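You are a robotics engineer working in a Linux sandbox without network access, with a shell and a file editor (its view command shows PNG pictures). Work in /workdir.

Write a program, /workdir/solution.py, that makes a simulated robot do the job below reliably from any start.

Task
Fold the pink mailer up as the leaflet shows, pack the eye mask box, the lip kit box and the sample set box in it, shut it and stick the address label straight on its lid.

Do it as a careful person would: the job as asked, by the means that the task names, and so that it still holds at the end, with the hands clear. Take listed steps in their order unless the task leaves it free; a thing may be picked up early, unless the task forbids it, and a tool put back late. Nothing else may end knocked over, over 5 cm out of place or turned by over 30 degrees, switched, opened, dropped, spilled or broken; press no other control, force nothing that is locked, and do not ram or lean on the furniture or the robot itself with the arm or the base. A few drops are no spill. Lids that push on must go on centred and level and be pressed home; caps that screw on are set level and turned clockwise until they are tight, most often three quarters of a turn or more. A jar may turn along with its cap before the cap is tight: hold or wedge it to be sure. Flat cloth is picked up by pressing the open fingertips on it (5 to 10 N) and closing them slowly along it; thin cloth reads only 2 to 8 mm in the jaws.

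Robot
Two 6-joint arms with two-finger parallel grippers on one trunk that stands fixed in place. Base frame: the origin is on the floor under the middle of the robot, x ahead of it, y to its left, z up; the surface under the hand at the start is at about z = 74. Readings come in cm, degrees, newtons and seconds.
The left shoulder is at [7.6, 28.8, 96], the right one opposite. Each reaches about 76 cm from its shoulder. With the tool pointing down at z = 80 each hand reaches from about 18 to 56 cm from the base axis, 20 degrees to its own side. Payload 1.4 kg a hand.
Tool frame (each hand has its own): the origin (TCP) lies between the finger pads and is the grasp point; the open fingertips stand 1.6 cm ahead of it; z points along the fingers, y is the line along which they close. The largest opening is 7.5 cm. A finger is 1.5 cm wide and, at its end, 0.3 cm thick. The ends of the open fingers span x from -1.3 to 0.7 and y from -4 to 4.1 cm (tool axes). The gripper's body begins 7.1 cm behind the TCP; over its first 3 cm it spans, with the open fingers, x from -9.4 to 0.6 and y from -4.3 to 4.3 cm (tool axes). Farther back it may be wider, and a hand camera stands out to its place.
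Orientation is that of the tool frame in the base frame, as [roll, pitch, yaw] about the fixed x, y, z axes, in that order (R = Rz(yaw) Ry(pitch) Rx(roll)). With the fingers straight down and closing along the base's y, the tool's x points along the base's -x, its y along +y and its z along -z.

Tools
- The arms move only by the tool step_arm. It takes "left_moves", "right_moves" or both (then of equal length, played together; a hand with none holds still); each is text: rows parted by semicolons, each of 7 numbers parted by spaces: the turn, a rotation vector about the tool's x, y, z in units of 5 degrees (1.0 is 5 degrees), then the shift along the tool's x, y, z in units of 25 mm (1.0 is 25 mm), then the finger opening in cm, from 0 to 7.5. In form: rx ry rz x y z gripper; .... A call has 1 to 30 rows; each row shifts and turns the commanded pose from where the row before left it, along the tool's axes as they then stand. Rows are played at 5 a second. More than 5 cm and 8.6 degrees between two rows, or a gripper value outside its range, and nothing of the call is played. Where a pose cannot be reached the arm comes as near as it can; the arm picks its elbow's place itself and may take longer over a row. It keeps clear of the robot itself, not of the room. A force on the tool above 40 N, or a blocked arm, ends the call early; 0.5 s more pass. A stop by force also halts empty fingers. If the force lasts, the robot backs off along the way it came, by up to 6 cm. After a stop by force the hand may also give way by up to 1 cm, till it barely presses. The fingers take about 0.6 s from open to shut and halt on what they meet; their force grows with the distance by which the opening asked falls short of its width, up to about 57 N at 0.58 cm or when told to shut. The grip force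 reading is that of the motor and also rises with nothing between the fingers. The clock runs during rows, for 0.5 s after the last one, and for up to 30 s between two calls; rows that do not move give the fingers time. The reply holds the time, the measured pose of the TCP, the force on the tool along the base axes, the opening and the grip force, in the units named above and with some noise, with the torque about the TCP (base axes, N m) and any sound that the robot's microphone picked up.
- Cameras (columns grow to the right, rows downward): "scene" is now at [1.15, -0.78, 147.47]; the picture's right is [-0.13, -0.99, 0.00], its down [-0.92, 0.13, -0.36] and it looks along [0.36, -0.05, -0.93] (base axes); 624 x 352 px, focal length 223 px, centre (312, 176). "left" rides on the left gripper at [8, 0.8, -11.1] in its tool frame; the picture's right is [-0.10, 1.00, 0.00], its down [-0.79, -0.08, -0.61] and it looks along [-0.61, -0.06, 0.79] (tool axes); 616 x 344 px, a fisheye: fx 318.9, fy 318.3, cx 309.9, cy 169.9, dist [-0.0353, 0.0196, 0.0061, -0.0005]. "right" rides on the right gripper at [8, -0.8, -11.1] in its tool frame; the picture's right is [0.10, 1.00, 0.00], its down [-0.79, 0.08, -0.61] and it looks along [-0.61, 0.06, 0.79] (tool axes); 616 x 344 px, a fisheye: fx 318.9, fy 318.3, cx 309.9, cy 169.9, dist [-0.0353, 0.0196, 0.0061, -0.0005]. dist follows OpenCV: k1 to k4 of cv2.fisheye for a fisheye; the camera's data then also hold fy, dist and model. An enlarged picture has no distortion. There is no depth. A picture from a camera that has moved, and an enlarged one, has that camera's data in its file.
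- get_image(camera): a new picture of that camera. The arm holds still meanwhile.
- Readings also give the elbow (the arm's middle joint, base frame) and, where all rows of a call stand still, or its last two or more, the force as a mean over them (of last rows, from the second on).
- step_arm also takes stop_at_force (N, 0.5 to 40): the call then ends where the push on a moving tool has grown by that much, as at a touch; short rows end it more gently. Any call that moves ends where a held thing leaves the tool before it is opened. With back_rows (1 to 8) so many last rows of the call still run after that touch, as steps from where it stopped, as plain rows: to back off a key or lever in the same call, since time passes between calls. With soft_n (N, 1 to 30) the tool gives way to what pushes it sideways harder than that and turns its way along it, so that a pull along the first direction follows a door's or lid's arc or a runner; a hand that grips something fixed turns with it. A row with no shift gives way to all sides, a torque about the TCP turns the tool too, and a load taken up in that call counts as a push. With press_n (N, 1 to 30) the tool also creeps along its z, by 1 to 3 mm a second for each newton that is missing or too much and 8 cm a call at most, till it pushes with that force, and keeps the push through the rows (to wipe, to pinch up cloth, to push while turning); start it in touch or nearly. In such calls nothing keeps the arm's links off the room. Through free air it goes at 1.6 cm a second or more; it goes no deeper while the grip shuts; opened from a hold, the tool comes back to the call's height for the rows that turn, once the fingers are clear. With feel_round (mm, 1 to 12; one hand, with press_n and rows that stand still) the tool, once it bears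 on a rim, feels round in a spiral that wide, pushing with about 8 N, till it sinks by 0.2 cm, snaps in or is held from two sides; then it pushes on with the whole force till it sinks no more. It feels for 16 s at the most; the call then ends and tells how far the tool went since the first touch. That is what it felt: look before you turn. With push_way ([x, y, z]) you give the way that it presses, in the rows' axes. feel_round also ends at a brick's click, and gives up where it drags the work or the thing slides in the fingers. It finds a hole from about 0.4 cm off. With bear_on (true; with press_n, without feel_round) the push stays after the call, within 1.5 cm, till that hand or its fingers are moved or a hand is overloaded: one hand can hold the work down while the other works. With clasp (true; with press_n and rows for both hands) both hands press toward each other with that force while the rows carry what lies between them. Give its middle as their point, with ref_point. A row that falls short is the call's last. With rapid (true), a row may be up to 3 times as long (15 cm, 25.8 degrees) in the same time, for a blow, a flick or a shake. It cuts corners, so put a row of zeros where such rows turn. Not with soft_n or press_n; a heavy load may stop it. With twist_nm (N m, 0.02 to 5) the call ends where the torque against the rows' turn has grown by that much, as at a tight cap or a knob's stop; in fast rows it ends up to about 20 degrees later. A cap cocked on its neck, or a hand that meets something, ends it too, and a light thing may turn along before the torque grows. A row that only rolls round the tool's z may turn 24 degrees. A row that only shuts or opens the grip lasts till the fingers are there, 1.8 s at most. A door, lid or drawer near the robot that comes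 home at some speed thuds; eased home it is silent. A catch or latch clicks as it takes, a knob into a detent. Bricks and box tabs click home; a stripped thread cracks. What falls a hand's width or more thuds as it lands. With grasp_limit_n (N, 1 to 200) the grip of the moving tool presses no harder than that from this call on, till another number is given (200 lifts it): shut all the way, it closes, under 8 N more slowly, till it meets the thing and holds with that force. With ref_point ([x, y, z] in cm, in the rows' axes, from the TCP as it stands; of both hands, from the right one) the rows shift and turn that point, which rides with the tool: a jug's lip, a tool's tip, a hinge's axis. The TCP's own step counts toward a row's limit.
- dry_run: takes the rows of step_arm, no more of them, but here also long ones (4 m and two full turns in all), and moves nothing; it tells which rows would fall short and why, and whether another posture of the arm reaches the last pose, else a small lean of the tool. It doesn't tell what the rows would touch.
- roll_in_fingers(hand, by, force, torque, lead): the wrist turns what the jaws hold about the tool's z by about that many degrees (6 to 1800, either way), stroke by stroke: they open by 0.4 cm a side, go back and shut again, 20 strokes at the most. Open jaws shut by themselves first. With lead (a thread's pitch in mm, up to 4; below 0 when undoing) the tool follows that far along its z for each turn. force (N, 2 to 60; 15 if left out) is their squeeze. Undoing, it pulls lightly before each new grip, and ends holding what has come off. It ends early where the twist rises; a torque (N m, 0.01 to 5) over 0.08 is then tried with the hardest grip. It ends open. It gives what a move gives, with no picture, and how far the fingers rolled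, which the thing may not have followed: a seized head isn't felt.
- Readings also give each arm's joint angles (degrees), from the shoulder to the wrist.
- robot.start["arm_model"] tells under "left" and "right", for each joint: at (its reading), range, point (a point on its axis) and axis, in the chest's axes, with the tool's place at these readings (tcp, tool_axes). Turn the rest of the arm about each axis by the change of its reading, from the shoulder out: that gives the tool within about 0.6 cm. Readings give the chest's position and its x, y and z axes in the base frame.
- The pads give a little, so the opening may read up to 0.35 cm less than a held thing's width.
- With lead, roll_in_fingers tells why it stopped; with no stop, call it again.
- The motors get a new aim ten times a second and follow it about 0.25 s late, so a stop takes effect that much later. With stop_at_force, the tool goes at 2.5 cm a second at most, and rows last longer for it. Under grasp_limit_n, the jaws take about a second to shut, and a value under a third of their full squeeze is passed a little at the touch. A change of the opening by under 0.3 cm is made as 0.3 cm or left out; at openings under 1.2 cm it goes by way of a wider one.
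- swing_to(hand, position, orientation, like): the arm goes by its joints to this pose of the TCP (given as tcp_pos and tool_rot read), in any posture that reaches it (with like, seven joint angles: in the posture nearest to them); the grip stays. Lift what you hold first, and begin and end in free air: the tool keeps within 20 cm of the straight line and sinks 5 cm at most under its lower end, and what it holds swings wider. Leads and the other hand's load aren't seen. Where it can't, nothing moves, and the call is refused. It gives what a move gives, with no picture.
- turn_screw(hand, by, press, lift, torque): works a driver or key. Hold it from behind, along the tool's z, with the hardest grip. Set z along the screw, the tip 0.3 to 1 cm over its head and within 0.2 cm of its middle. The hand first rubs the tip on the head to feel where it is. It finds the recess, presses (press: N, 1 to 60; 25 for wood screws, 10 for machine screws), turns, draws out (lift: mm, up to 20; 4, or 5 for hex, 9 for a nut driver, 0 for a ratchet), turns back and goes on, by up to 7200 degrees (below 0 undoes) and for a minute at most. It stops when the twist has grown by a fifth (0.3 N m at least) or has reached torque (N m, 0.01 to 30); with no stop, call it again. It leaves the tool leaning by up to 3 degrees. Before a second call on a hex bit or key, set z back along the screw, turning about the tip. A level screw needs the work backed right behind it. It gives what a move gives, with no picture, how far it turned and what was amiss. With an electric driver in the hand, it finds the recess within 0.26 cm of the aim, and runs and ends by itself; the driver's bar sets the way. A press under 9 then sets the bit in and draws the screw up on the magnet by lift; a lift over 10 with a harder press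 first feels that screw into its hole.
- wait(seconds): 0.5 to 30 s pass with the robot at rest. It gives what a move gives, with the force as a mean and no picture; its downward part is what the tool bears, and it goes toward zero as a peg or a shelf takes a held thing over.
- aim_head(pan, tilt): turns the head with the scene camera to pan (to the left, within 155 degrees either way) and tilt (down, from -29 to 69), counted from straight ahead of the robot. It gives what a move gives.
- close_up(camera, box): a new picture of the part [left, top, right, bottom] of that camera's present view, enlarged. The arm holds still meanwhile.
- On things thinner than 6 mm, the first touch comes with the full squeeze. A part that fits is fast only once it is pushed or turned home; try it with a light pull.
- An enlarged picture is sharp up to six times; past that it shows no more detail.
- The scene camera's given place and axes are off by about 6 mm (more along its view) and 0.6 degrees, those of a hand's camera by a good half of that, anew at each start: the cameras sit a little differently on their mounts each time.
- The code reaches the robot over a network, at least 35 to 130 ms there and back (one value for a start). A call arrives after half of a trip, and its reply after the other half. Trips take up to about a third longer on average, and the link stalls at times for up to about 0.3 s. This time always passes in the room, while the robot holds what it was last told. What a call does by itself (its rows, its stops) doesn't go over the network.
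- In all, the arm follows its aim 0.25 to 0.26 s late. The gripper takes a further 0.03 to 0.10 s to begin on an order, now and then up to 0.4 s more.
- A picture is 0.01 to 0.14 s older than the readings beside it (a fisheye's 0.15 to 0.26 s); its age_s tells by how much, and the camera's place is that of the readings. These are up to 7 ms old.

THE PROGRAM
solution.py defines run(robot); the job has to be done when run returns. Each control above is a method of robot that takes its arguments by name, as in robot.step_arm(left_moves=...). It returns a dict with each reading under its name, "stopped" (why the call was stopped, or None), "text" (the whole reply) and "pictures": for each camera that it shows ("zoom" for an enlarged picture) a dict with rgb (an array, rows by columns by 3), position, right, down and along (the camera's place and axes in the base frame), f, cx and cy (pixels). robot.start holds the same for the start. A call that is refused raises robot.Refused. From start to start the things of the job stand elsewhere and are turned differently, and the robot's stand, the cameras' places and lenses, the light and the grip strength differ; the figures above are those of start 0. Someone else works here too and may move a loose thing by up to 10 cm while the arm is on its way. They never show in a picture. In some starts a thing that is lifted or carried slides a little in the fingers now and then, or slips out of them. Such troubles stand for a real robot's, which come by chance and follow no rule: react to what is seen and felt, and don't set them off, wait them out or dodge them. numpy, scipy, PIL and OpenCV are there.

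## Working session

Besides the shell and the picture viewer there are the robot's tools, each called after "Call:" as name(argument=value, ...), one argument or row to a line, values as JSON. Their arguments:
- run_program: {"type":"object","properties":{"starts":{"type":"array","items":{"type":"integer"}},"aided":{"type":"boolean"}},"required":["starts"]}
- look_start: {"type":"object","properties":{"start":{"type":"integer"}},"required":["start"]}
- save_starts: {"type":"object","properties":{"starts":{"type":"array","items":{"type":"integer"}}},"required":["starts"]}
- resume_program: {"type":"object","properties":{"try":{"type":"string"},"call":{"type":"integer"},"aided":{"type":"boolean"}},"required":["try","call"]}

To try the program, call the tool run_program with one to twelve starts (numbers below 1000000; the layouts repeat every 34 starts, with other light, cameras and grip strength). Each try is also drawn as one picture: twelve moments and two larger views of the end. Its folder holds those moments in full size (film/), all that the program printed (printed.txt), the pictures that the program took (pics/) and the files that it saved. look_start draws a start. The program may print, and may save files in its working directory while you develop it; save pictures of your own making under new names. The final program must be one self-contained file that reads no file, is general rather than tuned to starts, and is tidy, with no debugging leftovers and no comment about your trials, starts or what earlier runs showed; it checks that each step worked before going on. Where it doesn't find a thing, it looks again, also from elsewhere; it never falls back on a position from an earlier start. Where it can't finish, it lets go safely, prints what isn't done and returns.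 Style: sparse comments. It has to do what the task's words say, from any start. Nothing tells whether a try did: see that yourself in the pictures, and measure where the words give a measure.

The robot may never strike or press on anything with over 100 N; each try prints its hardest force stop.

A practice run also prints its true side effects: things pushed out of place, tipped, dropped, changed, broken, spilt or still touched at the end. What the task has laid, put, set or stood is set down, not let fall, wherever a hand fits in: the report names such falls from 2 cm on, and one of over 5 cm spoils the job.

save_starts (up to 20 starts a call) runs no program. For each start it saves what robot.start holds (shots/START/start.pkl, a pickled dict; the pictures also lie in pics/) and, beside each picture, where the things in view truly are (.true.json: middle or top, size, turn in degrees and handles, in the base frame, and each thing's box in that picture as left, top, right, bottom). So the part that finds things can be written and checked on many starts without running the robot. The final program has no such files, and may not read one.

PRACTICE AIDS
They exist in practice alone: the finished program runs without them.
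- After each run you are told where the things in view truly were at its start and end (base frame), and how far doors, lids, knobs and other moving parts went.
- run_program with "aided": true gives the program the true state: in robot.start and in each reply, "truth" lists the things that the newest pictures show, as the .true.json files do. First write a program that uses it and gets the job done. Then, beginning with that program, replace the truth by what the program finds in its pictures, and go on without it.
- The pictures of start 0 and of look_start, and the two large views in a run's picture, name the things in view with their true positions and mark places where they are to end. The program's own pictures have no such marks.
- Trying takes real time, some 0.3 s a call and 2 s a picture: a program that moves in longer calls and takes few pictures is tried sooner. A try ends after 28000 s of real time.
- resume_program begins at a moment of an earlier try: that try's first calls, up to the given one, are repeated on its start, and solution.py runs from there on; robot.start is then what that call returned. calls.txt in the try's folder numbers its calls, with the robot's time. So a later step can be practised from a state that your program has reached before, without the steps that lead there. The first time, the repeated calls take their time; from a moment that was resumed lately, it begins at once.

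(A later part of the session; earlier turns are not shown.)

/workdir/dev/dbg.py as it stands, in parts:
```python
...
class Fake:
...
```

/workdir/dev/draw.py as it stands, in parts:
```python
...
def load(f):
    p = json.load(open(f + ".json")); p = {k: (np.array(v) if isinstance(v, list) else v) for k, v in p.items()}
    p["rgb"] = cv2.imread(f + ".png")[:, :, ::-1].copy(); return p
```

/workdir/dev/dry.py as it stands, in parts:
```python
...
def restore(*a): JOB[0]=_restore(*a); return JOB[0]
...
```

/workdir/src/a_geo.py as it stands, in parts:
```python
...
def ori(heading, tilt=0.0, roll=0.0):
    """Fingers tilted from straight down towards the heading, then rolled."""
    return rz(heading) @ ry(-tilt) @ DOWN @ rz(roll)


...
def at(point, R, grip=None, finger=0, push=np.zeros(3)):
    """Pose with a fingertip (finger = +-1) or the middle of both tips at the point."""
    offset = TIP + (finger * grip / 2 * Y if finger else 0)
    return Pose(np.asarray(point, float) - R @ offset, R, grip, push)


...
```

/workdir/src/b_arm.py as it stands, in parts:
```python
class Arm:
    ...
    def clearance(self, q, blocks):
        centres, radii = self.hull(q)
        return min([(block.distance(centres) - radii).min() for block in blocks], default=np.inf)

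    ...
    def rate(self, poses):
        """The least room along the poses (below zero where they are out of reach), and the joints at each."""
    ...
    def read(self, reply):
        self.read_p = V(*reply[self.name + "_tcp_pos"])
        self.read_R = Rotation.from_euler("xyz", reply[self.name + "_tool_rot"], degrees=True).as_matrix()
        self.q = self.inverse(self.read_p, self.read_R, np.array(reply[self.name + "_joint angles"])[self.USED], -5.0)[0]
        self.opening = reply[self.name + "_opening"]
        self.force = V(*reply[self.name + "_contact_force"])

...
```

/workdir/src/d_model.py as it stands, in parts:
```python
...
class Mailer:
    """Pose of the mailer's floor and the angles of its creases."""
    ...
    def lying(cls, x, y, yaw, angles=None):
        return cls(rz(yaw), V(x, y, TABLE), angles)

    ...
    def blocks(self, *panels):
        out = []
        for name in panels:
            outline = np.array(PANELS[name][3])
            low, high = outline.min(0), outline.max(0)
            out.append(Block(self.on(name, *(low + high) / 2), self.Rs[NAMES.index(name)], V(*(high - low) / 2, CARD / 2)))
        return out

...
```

```bash
cd /workdir && cat src/e_gcartons.py src/f_job.py dev/dbg.py dev/lib.py dev/dry.py dev/mk.sh dev/last.sh dev/env.py
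```

```text
class Carton(namedtuple("Carton", "name centre yaw")):
    """One of the boxes to pack; its yaw is that of its long side."""
    # size; colour as log red and log blue over green, beyond the table's; tolerance; least brightness
    KINDS = {"eye mask box": (V(9.2, 5.2, 1.6), V(-0.42, 0.01), V(0.25, 0.25), -0.9),
             "lip kit box": (V(8.2, 4.2, 1.7), V(0.9, 0.05), V(0.43, 0.3), -1.6),
             "sample set box": (V(7.0, 4.6, 1.7), V(0.065, -0.125), V(0.08, 0.07), -0.3)}

    @property
    def size(self):
        return self.KINDS[self.name][0]

    @property
    def block(self):
        return Block(self.centre, rz(self.yaw), self.size / 2)

    def points(self, shares):
        return self.centre + (np.asarray(shares) * self.size / 2) @ rz(self.yaw).T

    def rim(self):
        return self.points([(a, b, 0) for a in np.linspace(-1, 1, 7) for b in np.linspace(-1, 1, 5)])


def find_carton(view, name, base=TABLE, near=None, reach=14.0):
    """The carton standing at the level base and how well (up to 1) it matches the picture."""
    size, colour, tolerance, darkest = Carton.KINDS[name]
    top = base + size[2]
    ranges = ((12, 76), (-64, 26)) if near is None else [(c - reach - 7, c + reach + 7) for c in near[:2]]
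    plan = Plan(view, top, *ranges, 0.4)
    red, blue, light = table_colour(view)
    off = np.hypot((plan.red - red - colour[0]) / tolerance[0], (plan.blue - blue - colour[1]) / tolerance[1])
    like = np.clip(3 * (1 - off), -1, 1)
    like[plan.light - light < darkest] = -1
    like[~plan.seen | ((plan.light - light < -0.6) & (like < 0))] = 0
    like = like.astype(np.float32)
    grid = np.stack(np.meshgrid(*[np.arange(-7.2, 7.3, 0.4)] * 2), -1)
    best = (-np.inf,)
    for yaw in range(0, 180, 9):
        beyond = (np.abs(grid @ rz(yaw)[:2, :2]) - size[:2] / 2).max(-1)
        shape = (beyond < 0) / (beyond < 0).sum() - 0.5 * (np.abs(beyond - 1.6) < 0.5) / (np.abs(beyond - 1.6) < 0.5).sum()
        _, score, _, cell = cv2.minMaxLoc(cv2.matchTemplate(like, shape.astype(np.float32), cv2.TM_CCORR))
        best = max(best, (score, *(plan.xy(cell) + 7.2), yaw))
    close = np.linalg.norm(plan.points[..., :2] - best[1:3], axis=-1) < 8
    points, like = plan.points[close], like[close]
    # The sides show too: a ray meets the carton if it does so at any depth.
    depths = points + (points - view.eye) * np.linspace(0, size[2], 4)[:, None, None] / (view.eye[2] - top)

    def outside(x):
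        return (np.abs((depths[..., :2] - x[:2]) @ rz(10 * x[2])[:2, :2]) - size[:2] / 2).max(-1)

    start = V(*best[1:3], best[3] / 10)
    x = minimize(lambda x: like @ np.tanh(outside(x).min(0) / 0.35), start, method="Nelder-Mead",
                 options=dict(initial_simplex=start + np.r_[[np.zeros(3)], 0.6 * np.eye(3)], xatol=0.02, fatol=0.1)).x
    inside, around = like[outside(x)[0] < -0.2] > 0, like[np.abs(outside(x).min(0) - 1) < 0.5] > 0
    share = inside.sum() / max(len(inside), 1) - around.sum() / max(len(around), 1)
    return Carton(name, V(*x[:2], base + size[2] / 2), 10 * x[2]), share


class Job:
    def __init__(self, robot):
        self.rig = Rig(robot)
        self.left, self.right = self.rig.left, self.rig.right
        self.m = None

    def park_pose(self, arm):
        return at(V(24, 42 * arm.side, 98), ori(20 * arm.side), 7.5).freely()

    def park(self, *arms):
        self.rig.move({arm: [self.park_pose(arm)] for arm in arms})

    def survey(self):
        """Find the blank and calibrate both arms and all cameras against it."""
        rig = self.rig
        self.park(self.left, self.right)
        rig.call("aim_head", pan=0, tilt=62)
        whole = rig.scene_view()
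        m, score = find_blank(whole)
        if score < 0.6:
            raise Failed("the flat mailer was not found")
        m = fit_mailer([whole], m).mailer
        views = [whole, rig.scene_view(m(0, 7), 42)]
        priors = {None: (np.zeros(6), np.diag(rig.HEAD_SPREAD ** -2.0))}
        for arm in (self.right, self.left):
            own = []
            for heading, tilt, roll, height in ((15, 10, 0, 15), (75, 12, 0, 10), (45, 30, 55, 9)):
                R = ori(-arm.side * heading, tilt, -arm.side * roll)
                sight = R @ unit(V(-7.4, 0, 12.7))
                spots = sorted((m(u, v) for u, v in ((0, 0), (0, 6), (0, 12), (0, 18), (10, 0), (-10, 0))),
                               key=lambda p: np.linalg.norm(p[:2] - (45, 0)))
                poses = [at(p + sight * height / sight[2], R, 7.5) for p in spots]
                pose = next((p for p in poses if (p.p - 18 * R[:, 2])[0] > 21 and arm.reaches([p])), None)
                if pose:
                    rig.go(arm, pose, pose)
                    own.append(rig.hand_view(arm))
            self.park(arm)
            priors[arm] = calibrate_camera(arm, own)
            views += own
        fit = fit_mailer(views, m, priors=priors)
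        if fit.share < 0.4:
            raise Failed("the cameras do not agree on the mailer's place")
        self.m = fit.mailer

import pickle, json, time
np.set_printoptions(suppress=True,linewidth=200,precision=2)
TRUE={"front wall":"front","back wall":"back","lid":"lid","tuck flap":"tuck"}
for s_,k_ in (("left","L"),("right","R")):
    for a_,b_ in (("outer wall","outer"),("wall top","top"),("inner wall","inner"),("front ear","earF"),("back ear","earB"),("lid wing","wing")): TRUE[s_+" "+a_]=b_+k_
def things(r):
    t=r.get("truth") or []
    return t.get("things",[]) if isinstance(t,dict) else t
def truth(r):
    out={}
    for t in things(r):
        if "now" in t and t["name"][12:] in TRUE: out[TRUE[t["name"][12:]]]=t["now"]
        if t["name"]=="pink mailer": out["M"]=(t["centre"],t["yaw"],t["tilt"])
    if "M" in out:
        c,yaw=V(*out["M"][0]),out["M"][1]
        for t in things(r):
            n=TRUE.get(t["name"][12:],""); w={"B":"back","F":"front"}.get(n[3:4])
            if n[:3]=="ear" and w not in out and out.get(n,0)>80 and "centre" in t:
                p=(V(*t["centre"])-c)@rz(yaw); out[w+"~"]=round(bearing((abs(p[1])-5.9,p[2]))-40.6)
    return out
def draw(view,m,color=(0,255,0),im=None):
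    if im is None: im=np.ascontiguousarray(view.pic["rgb"][:,:,::-1]).copy()
    for i,n in enumerate(NAMES):
        poly=np.array(PANELS[n][3]); pts=np.concatenate([np.linspace(a,b,8) for a,b in zip(poly,np.roll(poly,-1,0))])
        P=np.c_[pts,np.full(len(pts),0.15)]@m.Rs[i].T+m.ts[i]
        if ((P-view.eye)@view.axes[2]).min()<0.5: continue
        cv2.polylines(im,[np.round(view.px(P)*8).astype(np.int32)],True,color,1,cv2.LINE_AA,3)
    return im
def sheet(ims,cols,name,size=(624,352)):
    ims=[cv2.resize(i,size,interpolation=cv2.INTER_AREA) for i in ims]; ims+=[ims[0]*0]*(-len(ims)%cols)
    cv2.imwrite(name,np.vstack([np.hstack(ims[i:i+cols]) for i in range(0,len(ims),cols)]))
class Fake:
    def __init__(s,start): s.start=start
def save(job,name):
    r=job.rig
    pickle.dump(dict(head=r.head_error,scene={k:v for k,v in r.scene.items()},m=(job.m.R,job.m.t,job.m.angles),
        arms={h:{k:v for k,v in a.__dict__.items()} for h,a in r.arms.items()},
        extra={k:v for k,v in job.__dict__.items() if k not in('rig','left','right','m')}),open(name+".pkl","wb"))
    print("SAVED",name,"after call",NCALL[0],"t",r.reply.get("time_s"))
def restore(robot,path):
    d=pickle.load(open(path,"rb")); job=Job.__new__(Job); r=job.rig=Rig.__new__(Rig)
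    r.robot=robot; r.head_error=d["head"]; r.scene=d["scene"]; r.reply=robot.start; r.arms={}; r.clicks=0
    for h,s in d["arms"].items():
        a=r.arms[h]=Arm.__new__(Arm); a.push=np.zeros(3); a.adrift=True; a.__dict__.update(s); setattr(r,h,a); setattr(job,h,a)
    job.m=Mailer(*d["m"]); job.__dict__.update(d["extra"]); return job
NCALL=[0]
_call=Rig.call
STD=("time_s","left_","right_","left joints","right joints","chest","head pan")
def _logged(self,name,**a):
    r=_call(self,name,**a); NCALL[0]+=1
    for l in r["text"].split("\n"):
        if l and not l.startswith(STD+("stops so far",)) and name!="get_image" and name!="close_up": print("   NOTE",NCALL[0],l[:300])
    return r
Rig.call=_logged
def tell(job,arm,tag="",finger=0):
    g=arm.goal; off=TIP+finger*g.grip/2*Y
    print(f"{tag} [{NCALL[0]}] {arm.name} tip",job.m.local(arm.tip(finger)),"goal",job.m.local(g.p+g.R@off),"F",arm.force@job.m.R,"open",arm.opening,"grip",job.rig.reply.get(arm.name+"_gripper_force"))
def see(job,tag="",uvz=(0,5,3),half=32):
    v=job.rig.scene_view(job.m(*uvz),half); t=truth(job.rig.reply)
    print("SEE",NCALL[0],tag,brief(t)); return v
def brief(t): return " ".join(f"{k}={x}" for k,x in sorted(t.items()) if k=="M" or abs(x)>2).replace(", ",",")
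def peek(job,arm,tag=""):
    v=job.rig.hand_view(arm); t=truth(job.rig.reply)
    print("PEEK",NCALL[0],tag,brief(t)); return v

def closeup(job,arm,finger,tag=""):
    p,R,g=arm.pose[:3]; c=V(310,140)+V(finger*g/2*21.7,0)
    job.rig.call("close_up",camera=arm.name,box=[int(c[0]-80),int(c[1]-45),int(c[0]+80),int(c[1]+45)]); t=truth(job.rig.reply)
    print("CLOSE",NCALL[0],tag,{k:x for k,x in t.items() if k=="M" or abs(x)>0.8})
def micro(job,arm,finger,tag="",half=28):
    p,R,g=arm.pose[:3]; c=V(310,150)+V(finger*g/2*21.7,0)
    job.rig.call("close_up",camera=arm.name,box=[int(c[0]-half),int(c[1]-half),int(c[0]+half),int(c[1]+half)]); t=truth(job.rig.reply)
    print("MICRO",NCALL[0],tag,{k:x for k,x in t.items() if k=="M" or abs(x)>0.3})
def scoop_way(E,d,r,R,f,top,g=3.0):
    """E: point of the edge on the table, d inward"""
    H=E+r*d+0.15*Z
    def arc(a,rr=r,force=2.5,grip=g):
        c,s=cs(a); out=-c*d+s*Z
        return at(H+rr*out,R,grip,f,-force*out)
    return H,arc
def scoop_tool(d,tilt,f,lean=0):
    c,s=cs(tilt); n=d*c+Z*s
    return turn(n*lean)@tool(d*s-Z*c,-f*n)
def carried(pose,Q,centre,shift=np.zeros(3)):
    return pose._replace(p=centre+shift+Q@(pose.p-centre),R=Q@pose.R)
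def refit(job,m,free,tag="",uvz=(0,3,4),half=34,shift=1.0,spin=3.0,lift=0,more=()):
    job.m=m; v=see(job,tag,uvz,half); fit=fit_mailer([v,*more],m,shift,spin,free,lift=lift); job.m=fit.mailer
    print("   FIT",fit.mailer.t,round(fit.mailer.yaw,1),"tilt",round(np.degrees(np.arccos(fit.mailer.R[2,2]))),{k:(round(fit.mailer[k]),float(round(fit.spread[k],1))) for k in free},round(fit.share,2),fit.count)
    cv2.imwrite(f"fit{NCALL[0]:03d}.png",draw(v,fit.mailer)); return fit.mailer
def ear_pose(m,ear,r,lean,grip,finger=0,h=3.0,sense=1):
    """fingers in the ear's plane, tips r from its crease"""
    k=1 if ear[-1]=="R" else -1; w=1 if ear[3]=="B" else -1
    i=NAMES.index(ear); R=m.Rs[i]; c,s=cs(lean)
    return at(m.on(ear,k*(8.98+r),w*(5.9+h)),tool(R@V(-k*c,-w*s,0),k*w*sense*R[:,2]),grip,finger)
def wall_pose(m,th,grip,u=-4.5,r=3.8,lean=30,off=0,finger=0):
    """fingers along the front wall, tips r from its crease; u<0: left hand"""
    mm=m.bent(front=th); R=mm.Rs[NAMES.index("front")]; c,s=cs(lean); k=-np.sign(u)
    return at(mm.on("front",u,-5.9-r,0.15+off),tool(R@V(k*s,c,0),k*R[:,2]),grip,finger)
def pitched(m,a,**ang):
    """front end raised by a about the back crease"""
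    Q=turn(-a*m.R[:,0]); c=m(0,5.9,0); return Mailer(Q@m.R,c+Q@(m.t-c),{**m.angles,**ang})
def between(a,b,t): return Mailer.lying(*(a.t+t*(b.t-a.t))[:2],a.yaw+t*wrap(b.yaw-a.yaw))
def side_tool(m,k,tilt,lean):
    """closing in the u-z plane, pointing inward by tilt and to the lid by lean; +y finger is the inner one for k=1"""
    c,s=cs(tilt); cl,sl=cs(lean)
    return tool(m.R@V(-k*s*cl,sl,-c*cl),m.R@V(-c,0,k*s))
def rolled(m,k,a,shift=np.zeros(3)):
    """floor tilted by a about the crease of side k"""
    Q=turn(k*a*m.R[:,1]); c=m(9.33*k,0,0); return Mailer(Q@m.R,c+shift+Q@(m.t-c),m.angles)
def roll_way(m,k=1,v=-0.5):
    """(u,z of the inner fingertip's pad edge, opening, tilt, lean)"""
    pts=[(19.5,1.2,0,52,10),(18.5,4.5,0,52,12),(16.5,8.0,0,50,15),(13.5,10.2,0,42,18),(10.2,11.0,2,28,22),(7.8,10.8,4,15,25),(5.8,9.6,6,5,25),(4.6,8.0,7,0,25),(4.3,6.4,7,0,25),
         (4.6,4.8,6.2,0,25),(5.5,3.4,4.6,0,25),(6.8,2.5,3.0,0,25),(7.9,2.2,1.8,0,25)]
    return [at(m(k*u,v,z),side_tool(m,k,t,l),g,k) for u,z,g,t,l in pts]
def fold_ears(job,arm,k,m):
    rig=job.rig; U=k*m.R[:,0]; s="R" if k>0 else "L"
    def back(a): return at(m.bent(**{"earB"+s:a}).on("earB"+s,k*(8.98+3.3),5.9+2.4,-0.35),side_tool(m,k,45,np.interp(a,(0,130),(0,45))),0)
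    S=back(-20)
    rig.go(arm,S.moved(6*U+6*Z).freely(),S._replace(p=S.p+4*U),S)
    rig.go(arm,*[back(a) for a in range(0,196,15)],speed=2); see(job,uvz=(4*k,0,3),half=20)
    rig.call("wait",seconds=1)
    rig.go(arm,*[back(a) for a in range(150,59,-15)],back(60).moved(4*U+6*Z))
    def front(a): c,s=cs(a); return at(m(k*(9+3.6*c+0.4*s),-5.9+3.6*s-0.6*c,4.6),side_tool(m,k,35,16),0)
    S=front(-30)
    rig.go(arm,S.moved(8*Z).freely(),S);  see(job,uvz=(4*k,0,3),half=20)
    rig.go(arm,*[front(a) for a in range(-15,181,15)],speed=2); tell(job,arm); see(job,uvz=(4*k,0,3),half=20)
    rig.call("wait",seconds=1)
    rig.go(arm,*[front(a) for a in range(165,59,-15)],front(60).moved(8*U+8*Z))
def carry(job,arm,x,y,yaw,lift=1.5,push=5):
    m=job.m; A=arm.pose.opened(0); m1=Mailer.lying(x,y,yaw,m.angles); A1=carried(A,m1.R@m.R.T,m.t,m1.t-m.t); job.m=m1
    job.rig.go(arm,A.moved(lift*Z),A1.moved(lift*Z),A1.pushing(-push*Z),speed=2); return m1
def roll_side(job,k):
    rig=job.rig; m=job.m; arm,holder=(job.right,job.left)[::k]; U=k*m.R[:,0]
    def P(u,z,g,t,l): return at(m(k*u,-0.3,z),side_tool(m,k,t,l),g,k)
    A1=holder.goal; S=P(19.5,1.8,0,52,10)
    rig.move({holder:[A1.moved(4*Z)],arm:[S.moved(4.3*U+8*Z).freely()]},speed=1.5)
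    rig.go(arm,S.moved(4.3*U+1.5*Z),S)
    rig.move({holder:[A1],arm:[P(18.5,4.5,0,52,12)]},speed=1.0,together=True); see(job)
    way=[P(*p) for p in ((16.5,8.0,0,52,14),(13.5,10.2,1,52,16),(10.2,11.0,4,52,18),(7.8,10.4,6.5,54,20),(6.5,8.8,7,56,20),(6.5,7.2,6.6,58,20))]
    rig.go(arm,*way,P(6.9,6.0,6,60,20).pushing(-5*Z),speed=1.5); tell(job,arm,"press",k); peek(job,arm)
    for p in ((5.6,5.2,6,40,22),(5.0,3.8,5.6,20,24),(5.6,2.4,4.4,5,25),(6.6,1.7,3.2,0,25),(7.9,1.6,1.6,0,25)):
        rig.go(arm,P(*p),speed=1.0,spin=5); tell(job,arm,p,k); peek(job,arm)
    def Q(g,t): return at(m(k*8.95,-0.3,1.5),side_tool(m,k,t,25),g)
    for i in range(2):
        rig.go(arm,*[Q(0,0)]*3,Q(0,-11).pushing(-8*Z),spin=3,grasp_limit_n=200); tell(job,arm,"tilt"); peek(job,arm)
        rig.go(arm,Q(1.5,-11),Q(2.2,-11),Q(2.2,0)); peek(job,arm,"open")
# offline dry run of solution.py's run() with a kinematic fake robot (no pictures)
import sys,pickle,re
src=open('/workdir/solution.py').read(); exec(src)
class Dry:
    Refused=KeyError
    def __init__(s): s.start=pickle.load(open('/workdir/shots/4/start.pkl','rb'))
def _call(self,name,**a):
    NCALL[0]+=1
    for arm in self.arms.values(): arm.q=arm.aim.copy(); arm.opening=arm.grip; arm.read_p,arm.read_R=arm.forward(arm.q)[:2]
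    self.reply=dict(stopped=None,text="",time_s=0,right_gripper_force=0,left_gripper_force=0); return self.reply
Rig.call=_call
_plan=Arm.plan
def plan(self,way,counts):
    out=_plan(self,way,counts)
    q=np.array([o[0] for o in out]); mg=np.minimum(q-self.limits[:,0],self.limits[:,1]-q).min(0)
    rm=[self.room(qq) for qq in q]
    if min(rm)<1.0: print("  WARN call",NCALL[0]+1,self.name,"room",round(min(rm),1),"step",np.argmin(rm),"/",len(rm),"joint margin",mg.round())
    j=JOB[0]
    if j:
        for n,b in (("feeder",[Block(V(41.8,30.7,77.7),rz(-111),V(6,6,3.8))]),("leaflet",[Block(V(62.6,35.7,87.3),ry(36),V(.5,21,16.5))]),*[(n,j.m.blocks(n)) for n in ("lid","tuck","wingL","wingR","front")]):
            c=[self.clearance(qq,b) for qq in q]
            if min(c)<0: i=np.argmin(c); cc,rr=self.hull(q[i]); print("  HIT call",NCALL[0]+1,self.name,n,round(min(c),1),"step",i,"/",len(c),"sphere",np.argmin(b[0].distance(cc)-rr))
    return out
Arm.plan=plan
JOB=[None]; _restore=restore
def restore(*a): JOB[0]=_restore(*a); return JOB[0]
_move=Rig.move
def move(self,ways,speed=3.0,spin=6.5,**o):
    cn={a:a.counts(w,speed,spin) for a,w in ways.items()}
    if o.get("together"): cn=dict.fromkeys(ways,np.max(list(cn.values()),0))
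    pl={a:[s[0] for s in _plan(a,ways[a],cn[a])] if a in ways else [a.aim] for a in (self.left,self.right)}
    l,r=pl[self.left],pl[self.right]
    g=min(self.left.gap(l[min(i,len(l)-1)],self.right,r[min(i,len(r)-1)]) for i in range(max(len(l),len(r))))
    if g<2: print("  GAP call",NCALL[0]+1,round(g,1))
    return _move(self,ways,speed,spin,**o)
Rig.move=move
see=peek=closeup=micro=lambda *a,**k:NCALL.__setitem__(0,NCALL[0]+1)
tell=save=body=lambda *a,**k:None
def refit(job,m,*a,**k): NCALL[0]+=1; job.m=m; return m
_C={"eye mask box":(46,-43.1,-52),"lip kit box":(29.1,-38.5,-45),"sample set box":(51.3,-26.4,76)}
def find_carton(view,name,base=TABLE,near=None,reach=0): return Carton(name,V(*_C[name][:2],base+0.85),_C[name][2]),1.0
Rig.hand_view=Rig.scene_view=lambda *a:NCALL.__setitem__(0,NCALL[0]+1)
_c2=Rig.call
def _c3(self,name,**a):
    r=_c2(self,name,**a)
    if self.right.grip==0: self.right.opening=4.65
    return r
Rig.call=_c3
run(Dry()); print("dry ok",NCALL[0])
#!/bin/bash
cd /workdir; cat src/[a-y]_*.py dev/dbg.py dev/lib.py "$@" > solution.py; python -c "import ast;ast.parse(open('/workdir/solution.py').read())"
#!/bin/bash
# usage: last.sh cols scale from [to]  -> montage of newest run's pictures from index
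cd /workdir; r=${RUN:-$(ls -d runs/* | tail -1)}; f=$(ls $r/pics/*.png | grep -v /000_ | sed -n "${3:-1},${4:-\$}p"); python dev/mont.py m1.png $1 $2 $f; echo $r $(echo $f | wc -w)
import glob
for f in sorted(glob.glob('/workdir/src/[a-y]_*.py')): exec(open(f).read())
exec(open('/workdir/dev/dbg.py').read())
def fresh(s=21): return Job(Fake(pickle.load(open(f'/workdir/shots/{s}/start.pkl','rb'))))
exec(open('/workdir/dev/lib.py').read())
```

Call:
resume_program(
  try="067_start4",
  call=204,
  aided=true,
)

```text
start 4: the program crashed; ended at 508 s after 15 calls; force stops 0; side effects: none; picture: runs/068_start4/film.png
truly, at the start (base frame, cm): pink mailer middle [36.6, -5.0, 74.1], turned -91.0 degrees; eye mask box middle [46.0, -43.1, 74.8], turned -52.0 degrees; pink mailer inside top [37.0, -5.0, 74.3], turned -91.0 degrees; lip kit box middle [29.1, -38.5, 74.8], turned -45.0 degrees; sample set box middle [51.3, -26.4, 74.8], turned 76.0 degrees; address label middle [39.3, 32.5, 81.5], turned -111.0 degrees; pink mailer right inner wall middle [36.3, -24.4, 74.1], turned to 0.0 degrees (shut 90.0, open 0.0); label feeder middle [42.6, 31.2, 77.7], turned -111.0 degrees; pink mailer right wall top middle [36.4, -21.0, 74.1], turned to 0.0 degrees (shut 90.0, open 0.0); pink mailer right front ear middle [27.5, -16.5, 74.1], turned to -0.0 degrees (shut 90.0, open 0.0); pink mailer right outer wall middle [36.4, -17.5, 74.1], turned to -0.0 degrees (shut 90.0, open 0.0); pink mailer right back ear middle [45.4, -16.8, 74.1], turned to 0.0 degrees (shut 90.0, open 0.0); pink mailer front wall middle [27.6, -4.9, 74.1], turned to 0.0 degrees (shut 90.0, open 0.0); pink mailer left inner wall middle [37.0, 14.4, 74.1], turned to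 0.0 degrees (shut 90.0, open 0.0); mailer leaflet middle [63.4, 36.2, 87.3], turned -90.0 degrees; pink mailer left wall top middle [36.9, 11.0, 74.1], turned to 0.0 degrees (shut 90.0, open 0.0)
truly, at the end (base frame, cm): pink mailer middle [39.4, 4.1, 74.1], turned -91.0 degrees; eye mask box middle [29.2, -35.0, 74.8], turned -69.0 degrees; pink mailer inside top [39.8, 4.1, 74.3], turned -91.0 degrees; lip kit box middle [25.8, -39.1, 74.8], turned -69.0 degrees; sample set box middle [51.3, -26.4, 74.8], turned 76.0 degrees; address label middle [39.3, 32.5, 81.5], turned -111.0 degrees; label feeder middle [42.6, 31.2, 77.7], turned -111.0 degrees; pink mailer left lid wing middle [45.9, 14.5, 86.3], turned to -1.4 degrees (shut 90.0, open 0.0); pink mailer left wall top middle [39.6, 13.1, 80.5], turned to 84.8 degrees (shut 90.0, open 0.0); pink mailer left front ear middle [36.3, 13.2, 77.2], turned to 89.5 degrees (shut 90.0, open 0.0); pink mailer left outer wall middle [39.7, 13.4, 77.3], turned to 89.6 degrees (shut 90.0, open 0.0); pink mailer left inner wall middle [39.6, 12.7, 77.4], turned to 94.6 degrees (shut 90.0, open 0.0); pink mailer left back ear middle [43.0, 13.0, 77.2], turned to 89.5 degrees (shut 90.0, open 0.0); mailer leaflet middle [63.4, 36.2, 87.3], turned -90.0 degrees; pink mailer right lid wing middle [45.8, -6.6, 86.2], turned to -9.8 degrees (shut 90.0, open 0.0); pink mailer right wall top middle [39.2, -4.9, 80.5], turned to 87.3 degrees (shut 90.0, open 0.0)
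truly, parts that move: pink mailer right inner wall turns from 90 (shut) to 0 (open) degrees: 0 at the start, 0 to 95.9 on the way, 92 at the end; pink mailer right wall top turns from 90 (shut) to 0 (open) degrees: 0 at the start, 0 to 98.6 on the way, 87.3 at the end; pink mailer right front ear turns from 90 (shut) to 0 (open) degrees: -0 at the start, -0 to 90 on the way, 89.5 at the end; pink mailer right outer wall turns from 90 (shut) to 0 (open) degrees: -0 at the start, -0 to 90.4 on the way, 89.6 at the end; pink mailer right back ear turns from 90 (shut) to 0 (open) degrees: 0 at the start, 0 to 90 on the way, 89.5 at the end; pink mailer front wall turns from 90 (shut) to 0 (open) degrees: 0 at the start, 0 to 88.5 on the way, 88.5 at the end; pink mailer left inner wall turns from 90 (shut) to 0 (open) degrees: 0 at the start, 0 to 96.5 on the way, 94.6 at the end; pink mailer left wall top turns from 90 (shut) to 0 (open) degrees: 0 at the start, 0 to 85.8 on the way, 84.8 at the end
SEE 208  M=([39.4,4.1,74.1],-91.0,0) earFL=89.5 front~=90 innerL=94.6 outerL=89.6 topL=84.8 topR=87.3 wingR=-9.8
   FIT [38.7   3.54 74.  ] -91.2 tilt 0 {'front': (89, 1.0), 'back': (88, 0.7), 'lid': (0, 1.1), 'wingL': (1, 1.6), 'wingR': (-7, 1.8), 'tuck': (1, 1.2)} 0.81 171
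SAVED formed after call 208 t None
Traceback (most recent call last):
  File "solution.py", line 1169, in run
    pack(job)
    ~~~~^^^^^
  File "solution.py", line 1005, in pack
    if not move_carton(job, carton, goal, vias):
           ~~~~~~~~~~~^^^^^^^^^^^^^^^^^^^^^^^^^
  File "solution.py", line 962, in move_carton
    rake_carton(job, carton)
    ~~~~~~~~~~~^^^^^^^^^^^^^
  File "solution.py", line 953, in rake_carton
    job.rig.go(arm, pose.moved(7 * Z).freely(), pose, pose.moved(-9 * out), pose.moved(-8 * out + 6 * Z), speed=1.5)
    ~~~~~~~~~~^^^^^^^^^^^^^^^^^^^^^^^^^^^^^^^^^^^^^^^^^^^^^^^^^^^^^^^^^^^^^^^^^^^^^^^^^^^^^^^^^^^^^^^^^^^^^^^^^^^^^^
  File "solution.py", line 372, in go
    return self.move({arm: way}, **options)
           ~~~~~~~~~^^^^^^^^^^^^^^^^^^^^^^^
  File "solution.py", line 342, in move
    plans = {arm: arm.plan(way, counts[arm]) for arm, way in ways.items()}
                  ~~~~~~~~^^^^^^^^^^^^^^^^^^
  File "solution.py", line 277, in plan
    raise Failed(f"the {self.name} hand cannot reach {np.round(pose.p)}")
<run_path>.Failed: the right hand cannot reach [ 26. -35.  76.]
```

```bash
cd /workdir && cat runs/068_start4/printed.txt | head -40; cat runs/068_start4/calls.txt | tail -18; ls runs/068_start4 runs/068_start4/pics
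```

```text
SEE 208  M=([39.4,4.1,74.1],-91.0,0) earFL=89.5 front~=90 innerL=94.6 outerL=89.6 topL=84.8 topR=87.3 wingR=-9.8
   FIT [38.7   3.54 74.  ] -91.2 tilt 0 {'front': (89, 1.0), 'back': (88, 0.7), 'lid': (0, 1.1), 'wingL': (1, 1.6), 'wingR': (-7, 1.8), 'tuck': (1, 1.2)} 0.81 171
SAVED formed after call 208 t None
Traceback (most recent call last):
  File "solution.py", line 1169, in run
    pack(job)
    ~~~~^^^^^
  File "solution.py", line 1005, in pack
    if not move_carton(job, carton, goal, vias):
           ~~~~~~~~~~~^^^^^^^^^^^^^^^^^^^^^^^^^
  File "solution.py", line 962, in move_carton
    rake_carton(job, carton)
    ~~~~~~~~~~~^^^^^^^^^^^^^
  File "solution.py", line 953, in rake_carton
    job.rig.go(arm, pose.moved(7 * Z).freely(), pose, pose.moved(-9 * out), pose.moved(-8 * out + 6 * Z), speed=1.5)
    ~~~~~~~~~~^^^^^^^^^^^^^^^^^^^^^^^^^^^^^^^^^^^^^^^^^^^^^^^^^^^^^^^^^^^^^^^^^^^^^^^^^^^^^^^^^^^^^^^^^^^^^^^^^^^^^^
  File "solution.py", line 372, in go
    return self.move({arm: way}, **options)
           ~~~~~~~~~^^^^^^^^^^^^^^^^^^^^^^^
  File "solution.py", line 342, in move
    plans = {arm: arm.plan(way, counts[arm]) for arm, way in ways.items()}
                  ~~~~~~~~^^^^^^^^^^^^^^^^^^
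  File "solution.py", line 277, in plan
    raise Failed(f"the {self.name} hand cannot reach {np.round(pose.p)}")
<run_path>.Failed: the right hand cannot reach [ 26. -35.  76.]
202 470.4 s get_image
203 472.3 s step_arm
204 472.4 s get_image
205 474.4 s step_arm
206 475.2 s swing_to
207 478.9 s step_arm
208 479.0 s close_up
209 479.8 s step_arm
210 479.9 s close_up
211 486.6 s step_arm
212 489.3 s step_arm
213 489.4 s close_up
214 495.8 s step_arm
215 498.4 s step_arm
216 498.5 s close_up
217 505.1 s step_arm
218 507.5 s step_arm
219 507.6 s close_up
runs/068_start4:
calls.txt
film
film.png
fit208.png
formed.pkl
pics
printed.txt
solution.py

runs/068_start4/pics:
250_right.json
250_right.png
254_zoom.json
254_zoom.png
256_zoom.json
256_zoom.png
259_zoom.json
259_zoom.png
263_zoom.json
263_zoom.png
266_zoom.json
266_zoom.png
```

View /workdir/runs/068_start4/film.png

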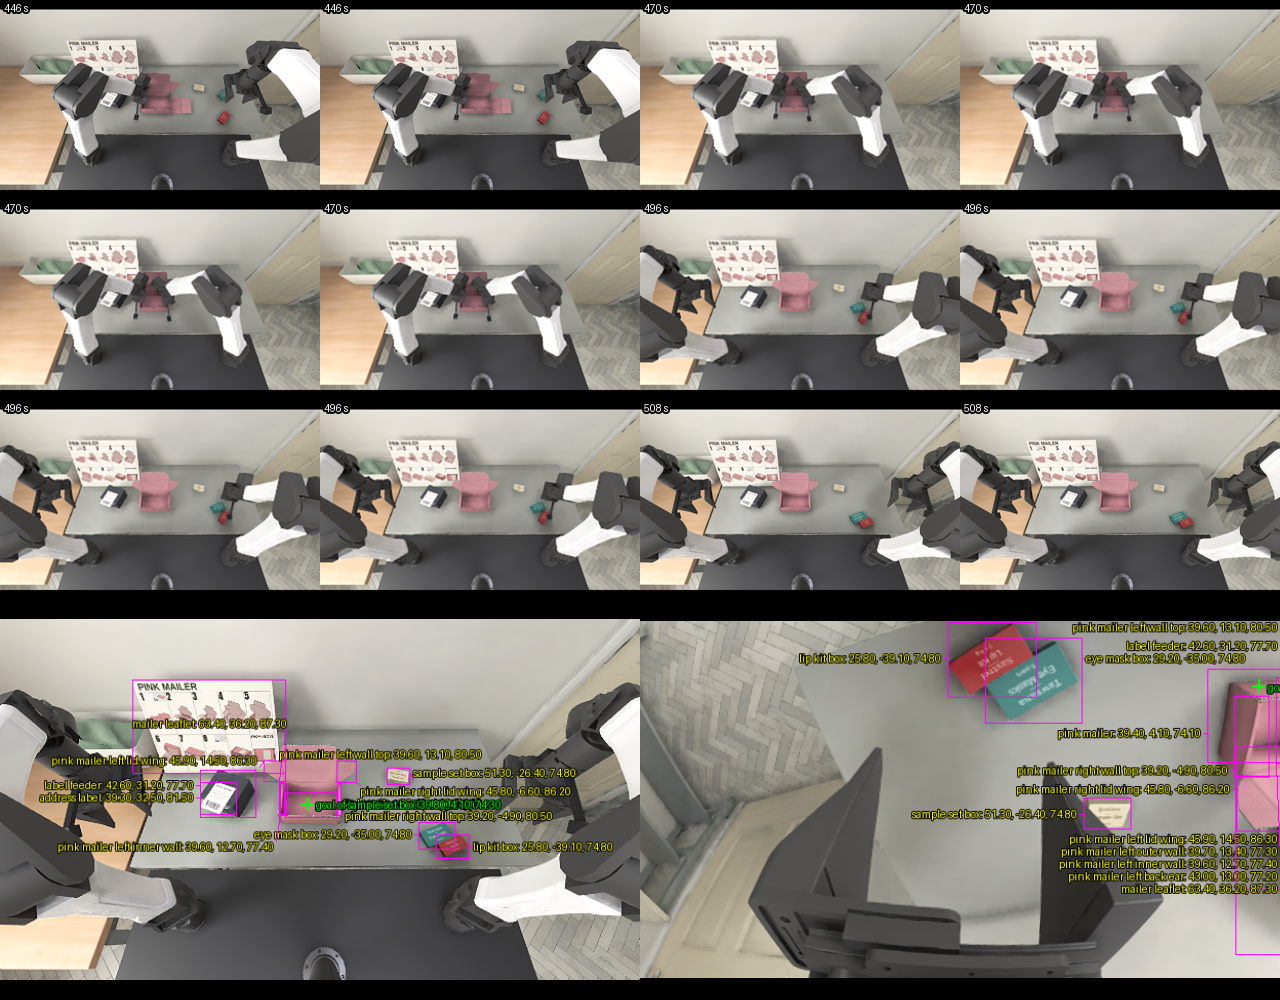

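```bash
cd /workdir && cat > dev/t.py <<'E'
exec(open('dev/env.py').read())
job=restore(Fake(pickle.load(open('shots/4/start.pkl','rb'))),"runs/068_start4/formed.pkl"); m=job.m; arm=job.right
print(m.t,m.yaw)
for x,y in ((38.7,3.5),(38,-3),(36,0),(40,-8),(36,-8)):
  m=Mailer.lying(x,y,-91,job.m.angles)
  print("box",x,y)
  for head in (-20,0,15,30,45):
    row=[]
    for lean in (-8,0,8,15,25,35):
      for roll in (90,-90):
        pass
    # long side along u -> fingers close along v
  for lean in (-10,0,10,15,25,35):
    for head in (m.yaw,m.yaw+180):
      out=[]
      for z in (0.65,4,9):
        p=at(m(0,-0.2,z),ori(head,lean),5); room,(q,)=arm.rate([p])
        out.append((round(room,1),{n:round(arm.clearance(q,m.blocks(n)),1) for n in ("lid","tuck","wingR","outerR","front")}))
      if out[0][0]>0: print("  ",lean,round(head),[ (a,min(b.values()),min(b,key=b.get)) for a,b in out],q.round())
E
python dev/t.py | sed 's/np.float64//g'
```

```text
[38.7   3.54 74.  ] -91.19853319156265
box 38.7 3.5
   -10 89 [((2.6), (-0.4), 'lid'), ((-3.3), (-0.1), 'tuck'), ((-2.1), (0.9), 'tuck')] [ 50.  68.  31.  85.  92. -35.]
   0 89 [((6.3), (-1.1), 'tuck'), ((8.4), (-1.0), 'tuck'), ((5.2), (1.0), 'tuck')] [ 48.  59.  46.  72.  86. -37.]
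   10 89 [((7.0), (-1.1), 'tuck'), ((10.3), (-1.1), 'tuck'), ((10.5), (1.0), 'tuck')] [ 46.  48.  65.  56.  79. -39.]
   15 89 [((7.2), (-1.1), 'tuck'), ((10.5), (-1.1), 'tuck'), ((12.8), (1.0), 'tuck')] [ 44.  44.  73.  50.  76. -40.]
   25 89 [((7.3), (-1.1), 'tuck'), ((10.7), (-1.1), 'tuck'), ((15.7), (1.0), 'tuck')] [ 41.  37.  86.  36.  68. -41.]
   35 89 [((5.0), (-1.1), 'tuck'), ((8.4), (-1.0), 'tuck'), ((13.4), (1.1), 'tuck')] [ 38.  33.  97.  24.  60. -41.]
box 38 -3
   -10 89 [((5.1), (-0.6), 'lid'), ((8.3), (-0.3), 'tuck'), ((5.4), (0.4), 'tuck')] [ 46.  53.  61.  72.  93. -39.]
   0 89 [((6.1), (-1.2), 'tuck'), ((9.5), (-1.2), 'tuck'), ((9.5), (0.9), 'tuck')] [ 43.  44.  74.  60.  86. -42.]
   10 89 [((6.8), (-1.3), 'tuck'), ((10.2), (-1.3), 'tuck'), ((13.1), (1.0), 'tuck')] [ 40.  37.  86.  49.  79. -45.]
   15 89 [((7.0), (-1.3), 'tuck'), ((10.4), (-1.3), 'tuck'), ((14.9), (1.0), 'tuck')] [ 39.  33.  91.  43.  75. -46.]
   25 89 [((7.2), (-1.3), 'tuck'), ((10.6), (-1.3), 'tuck'), ((15.6), (1.1), 'tuck')] [ 35.  28. 100.  33.  66. -48.]
   35 89 [((4.9), (-1.3), 'tuck'), ((8.3), (-1.3), 'tuck'), ((13.3), (1.1), 'tuck')] [ 31.  25. 109.  23.  57. -49.]
box 36 0
   -10 89 [((5.2), (-0.3), 'lid'), ((7.3), (-0.0), 'tuck'), ((4.3), (0.7), 'tuck')] [ 50.  56.  55.  75.  92. -35.]
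   0 89 [((6.2), (-1.0), 'tuck'), ((9.5), (-1.0), 'tuck'), ((9.0), (1.0), 'tuck')] [ 48.  46.  71.  61.  86. -38.]
   10 89 [((6.9), (-1.1), 'tuck'), ((10.2), (-1.1), 'tuck'), ((13.0), (1.0), 'tuck')] [ 45.  38.  84.  49.  79. -40.]
   15 89 [((7.1), (-1.1), 'tuck'), ((10.4), (-1.1), 'tuck'), ((15.0), (1.1), 'tuck')] [ 44.  34.  89.  43.  75. -41.]
   25 89 [((7.2), (-1.1), 'tuck'), ((10.6), (-1.1), 'tuck'), ((15.6), (1.1), 'tuck')] [ 40.  29. 100.  32.  68. -42.]
   35 89 [((5.0), (-1.1), 'tuck'), ((8.3), (-1.1), 'tuck'), ((13.4), (1.1), 'tuck')] [ 37.  25. 109.  20.  59. -43.]
box 40 -8
   -10 89 [((5.0), (-1.0), 'lid'), ((8.4), (-0.8), 'tuck'), ((7.2), (0.0), 'tuck')] [ 40.  47.  71.  66.  93. -45.]
   0 89 [((6.0), (-1.5), 'tuck'), ((9.4), (-1.4), 'tuck'), ((10.5), (0.7), 'tuck')] [ 37.  40.  81.  57.  86. -49.]
   10 89 [((6.7), (-1.5), 'tuck'), ((10.1), (-1.5), 'tuck'), ((13.4), (1.0), 'tuck')] [ 33.  34.  90.  48.  78. -52.]
   15 89 [((6.9), (-1.6), 'tuck'), ((10.3), (-1.5), 'tuck'), ((14.8), (1.0), 'tuck')] [ 31.  31.  95.  44.  73. -53.]
   25 89 [((7.1), (-1.6), 'tuck'), ((10.5), (-1.6), 'tuck'), ((15.5), (1.1), 'tuck')] [ 27.  27. 102.  36.  64. -56.]
   35 89 [((4.8), (-1.6), 'tuck'), ((8.2), (-1.6), 'tuck'), ((13.2), (0.8), 'tuck')] [ 23.  25. 109.  28.  55. -58.]
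box 36 -8
   -10 89 [((5.0), (-0.7), 'lid'), ((8.4), (-0.4), 'tuck'), ((8.7), (0.3), 'tuck')] [ 43.  41.  83.  62.  93. -42.]
   0 89 [((6.0), (-1.3), 'tuck'), ((9.4), (-1.3), 'tuck'), ((11.9), (0.8), 'tuck')] [ 40.  33.  92.  52.  86. -45.]
   10 89 [((6.7), (-1.4), 'tuck'), ((10.1), (-1.4), 'tuck'), ((14.8), (1.1), 'tuck')] [ 37.  27. 101.  44.  78. -48.]
   15 89 [((6.9), (-1.4), 'tuck'), ((10.3), (-1.4), 'tuck'), ((15.3), (1.1), 'tuck')] [ 35.  25. 105.  39.  74. -50.]
   25 89 [((7.1), (-1.4), 'tuck'), ((10.5), (-1.4), 'tuck'), ((15.5), (1.1), 'tuck')] [ 30.  20. 112.  31.  65. -52.]
   35 89 [((4.8), (-1.5), 'tuck'), ((8.2), (-1.5), 'tuck'), ((13.2), (1.0), 'tuck')] [ 26.  18. 119.  23.  55. -55.]
```

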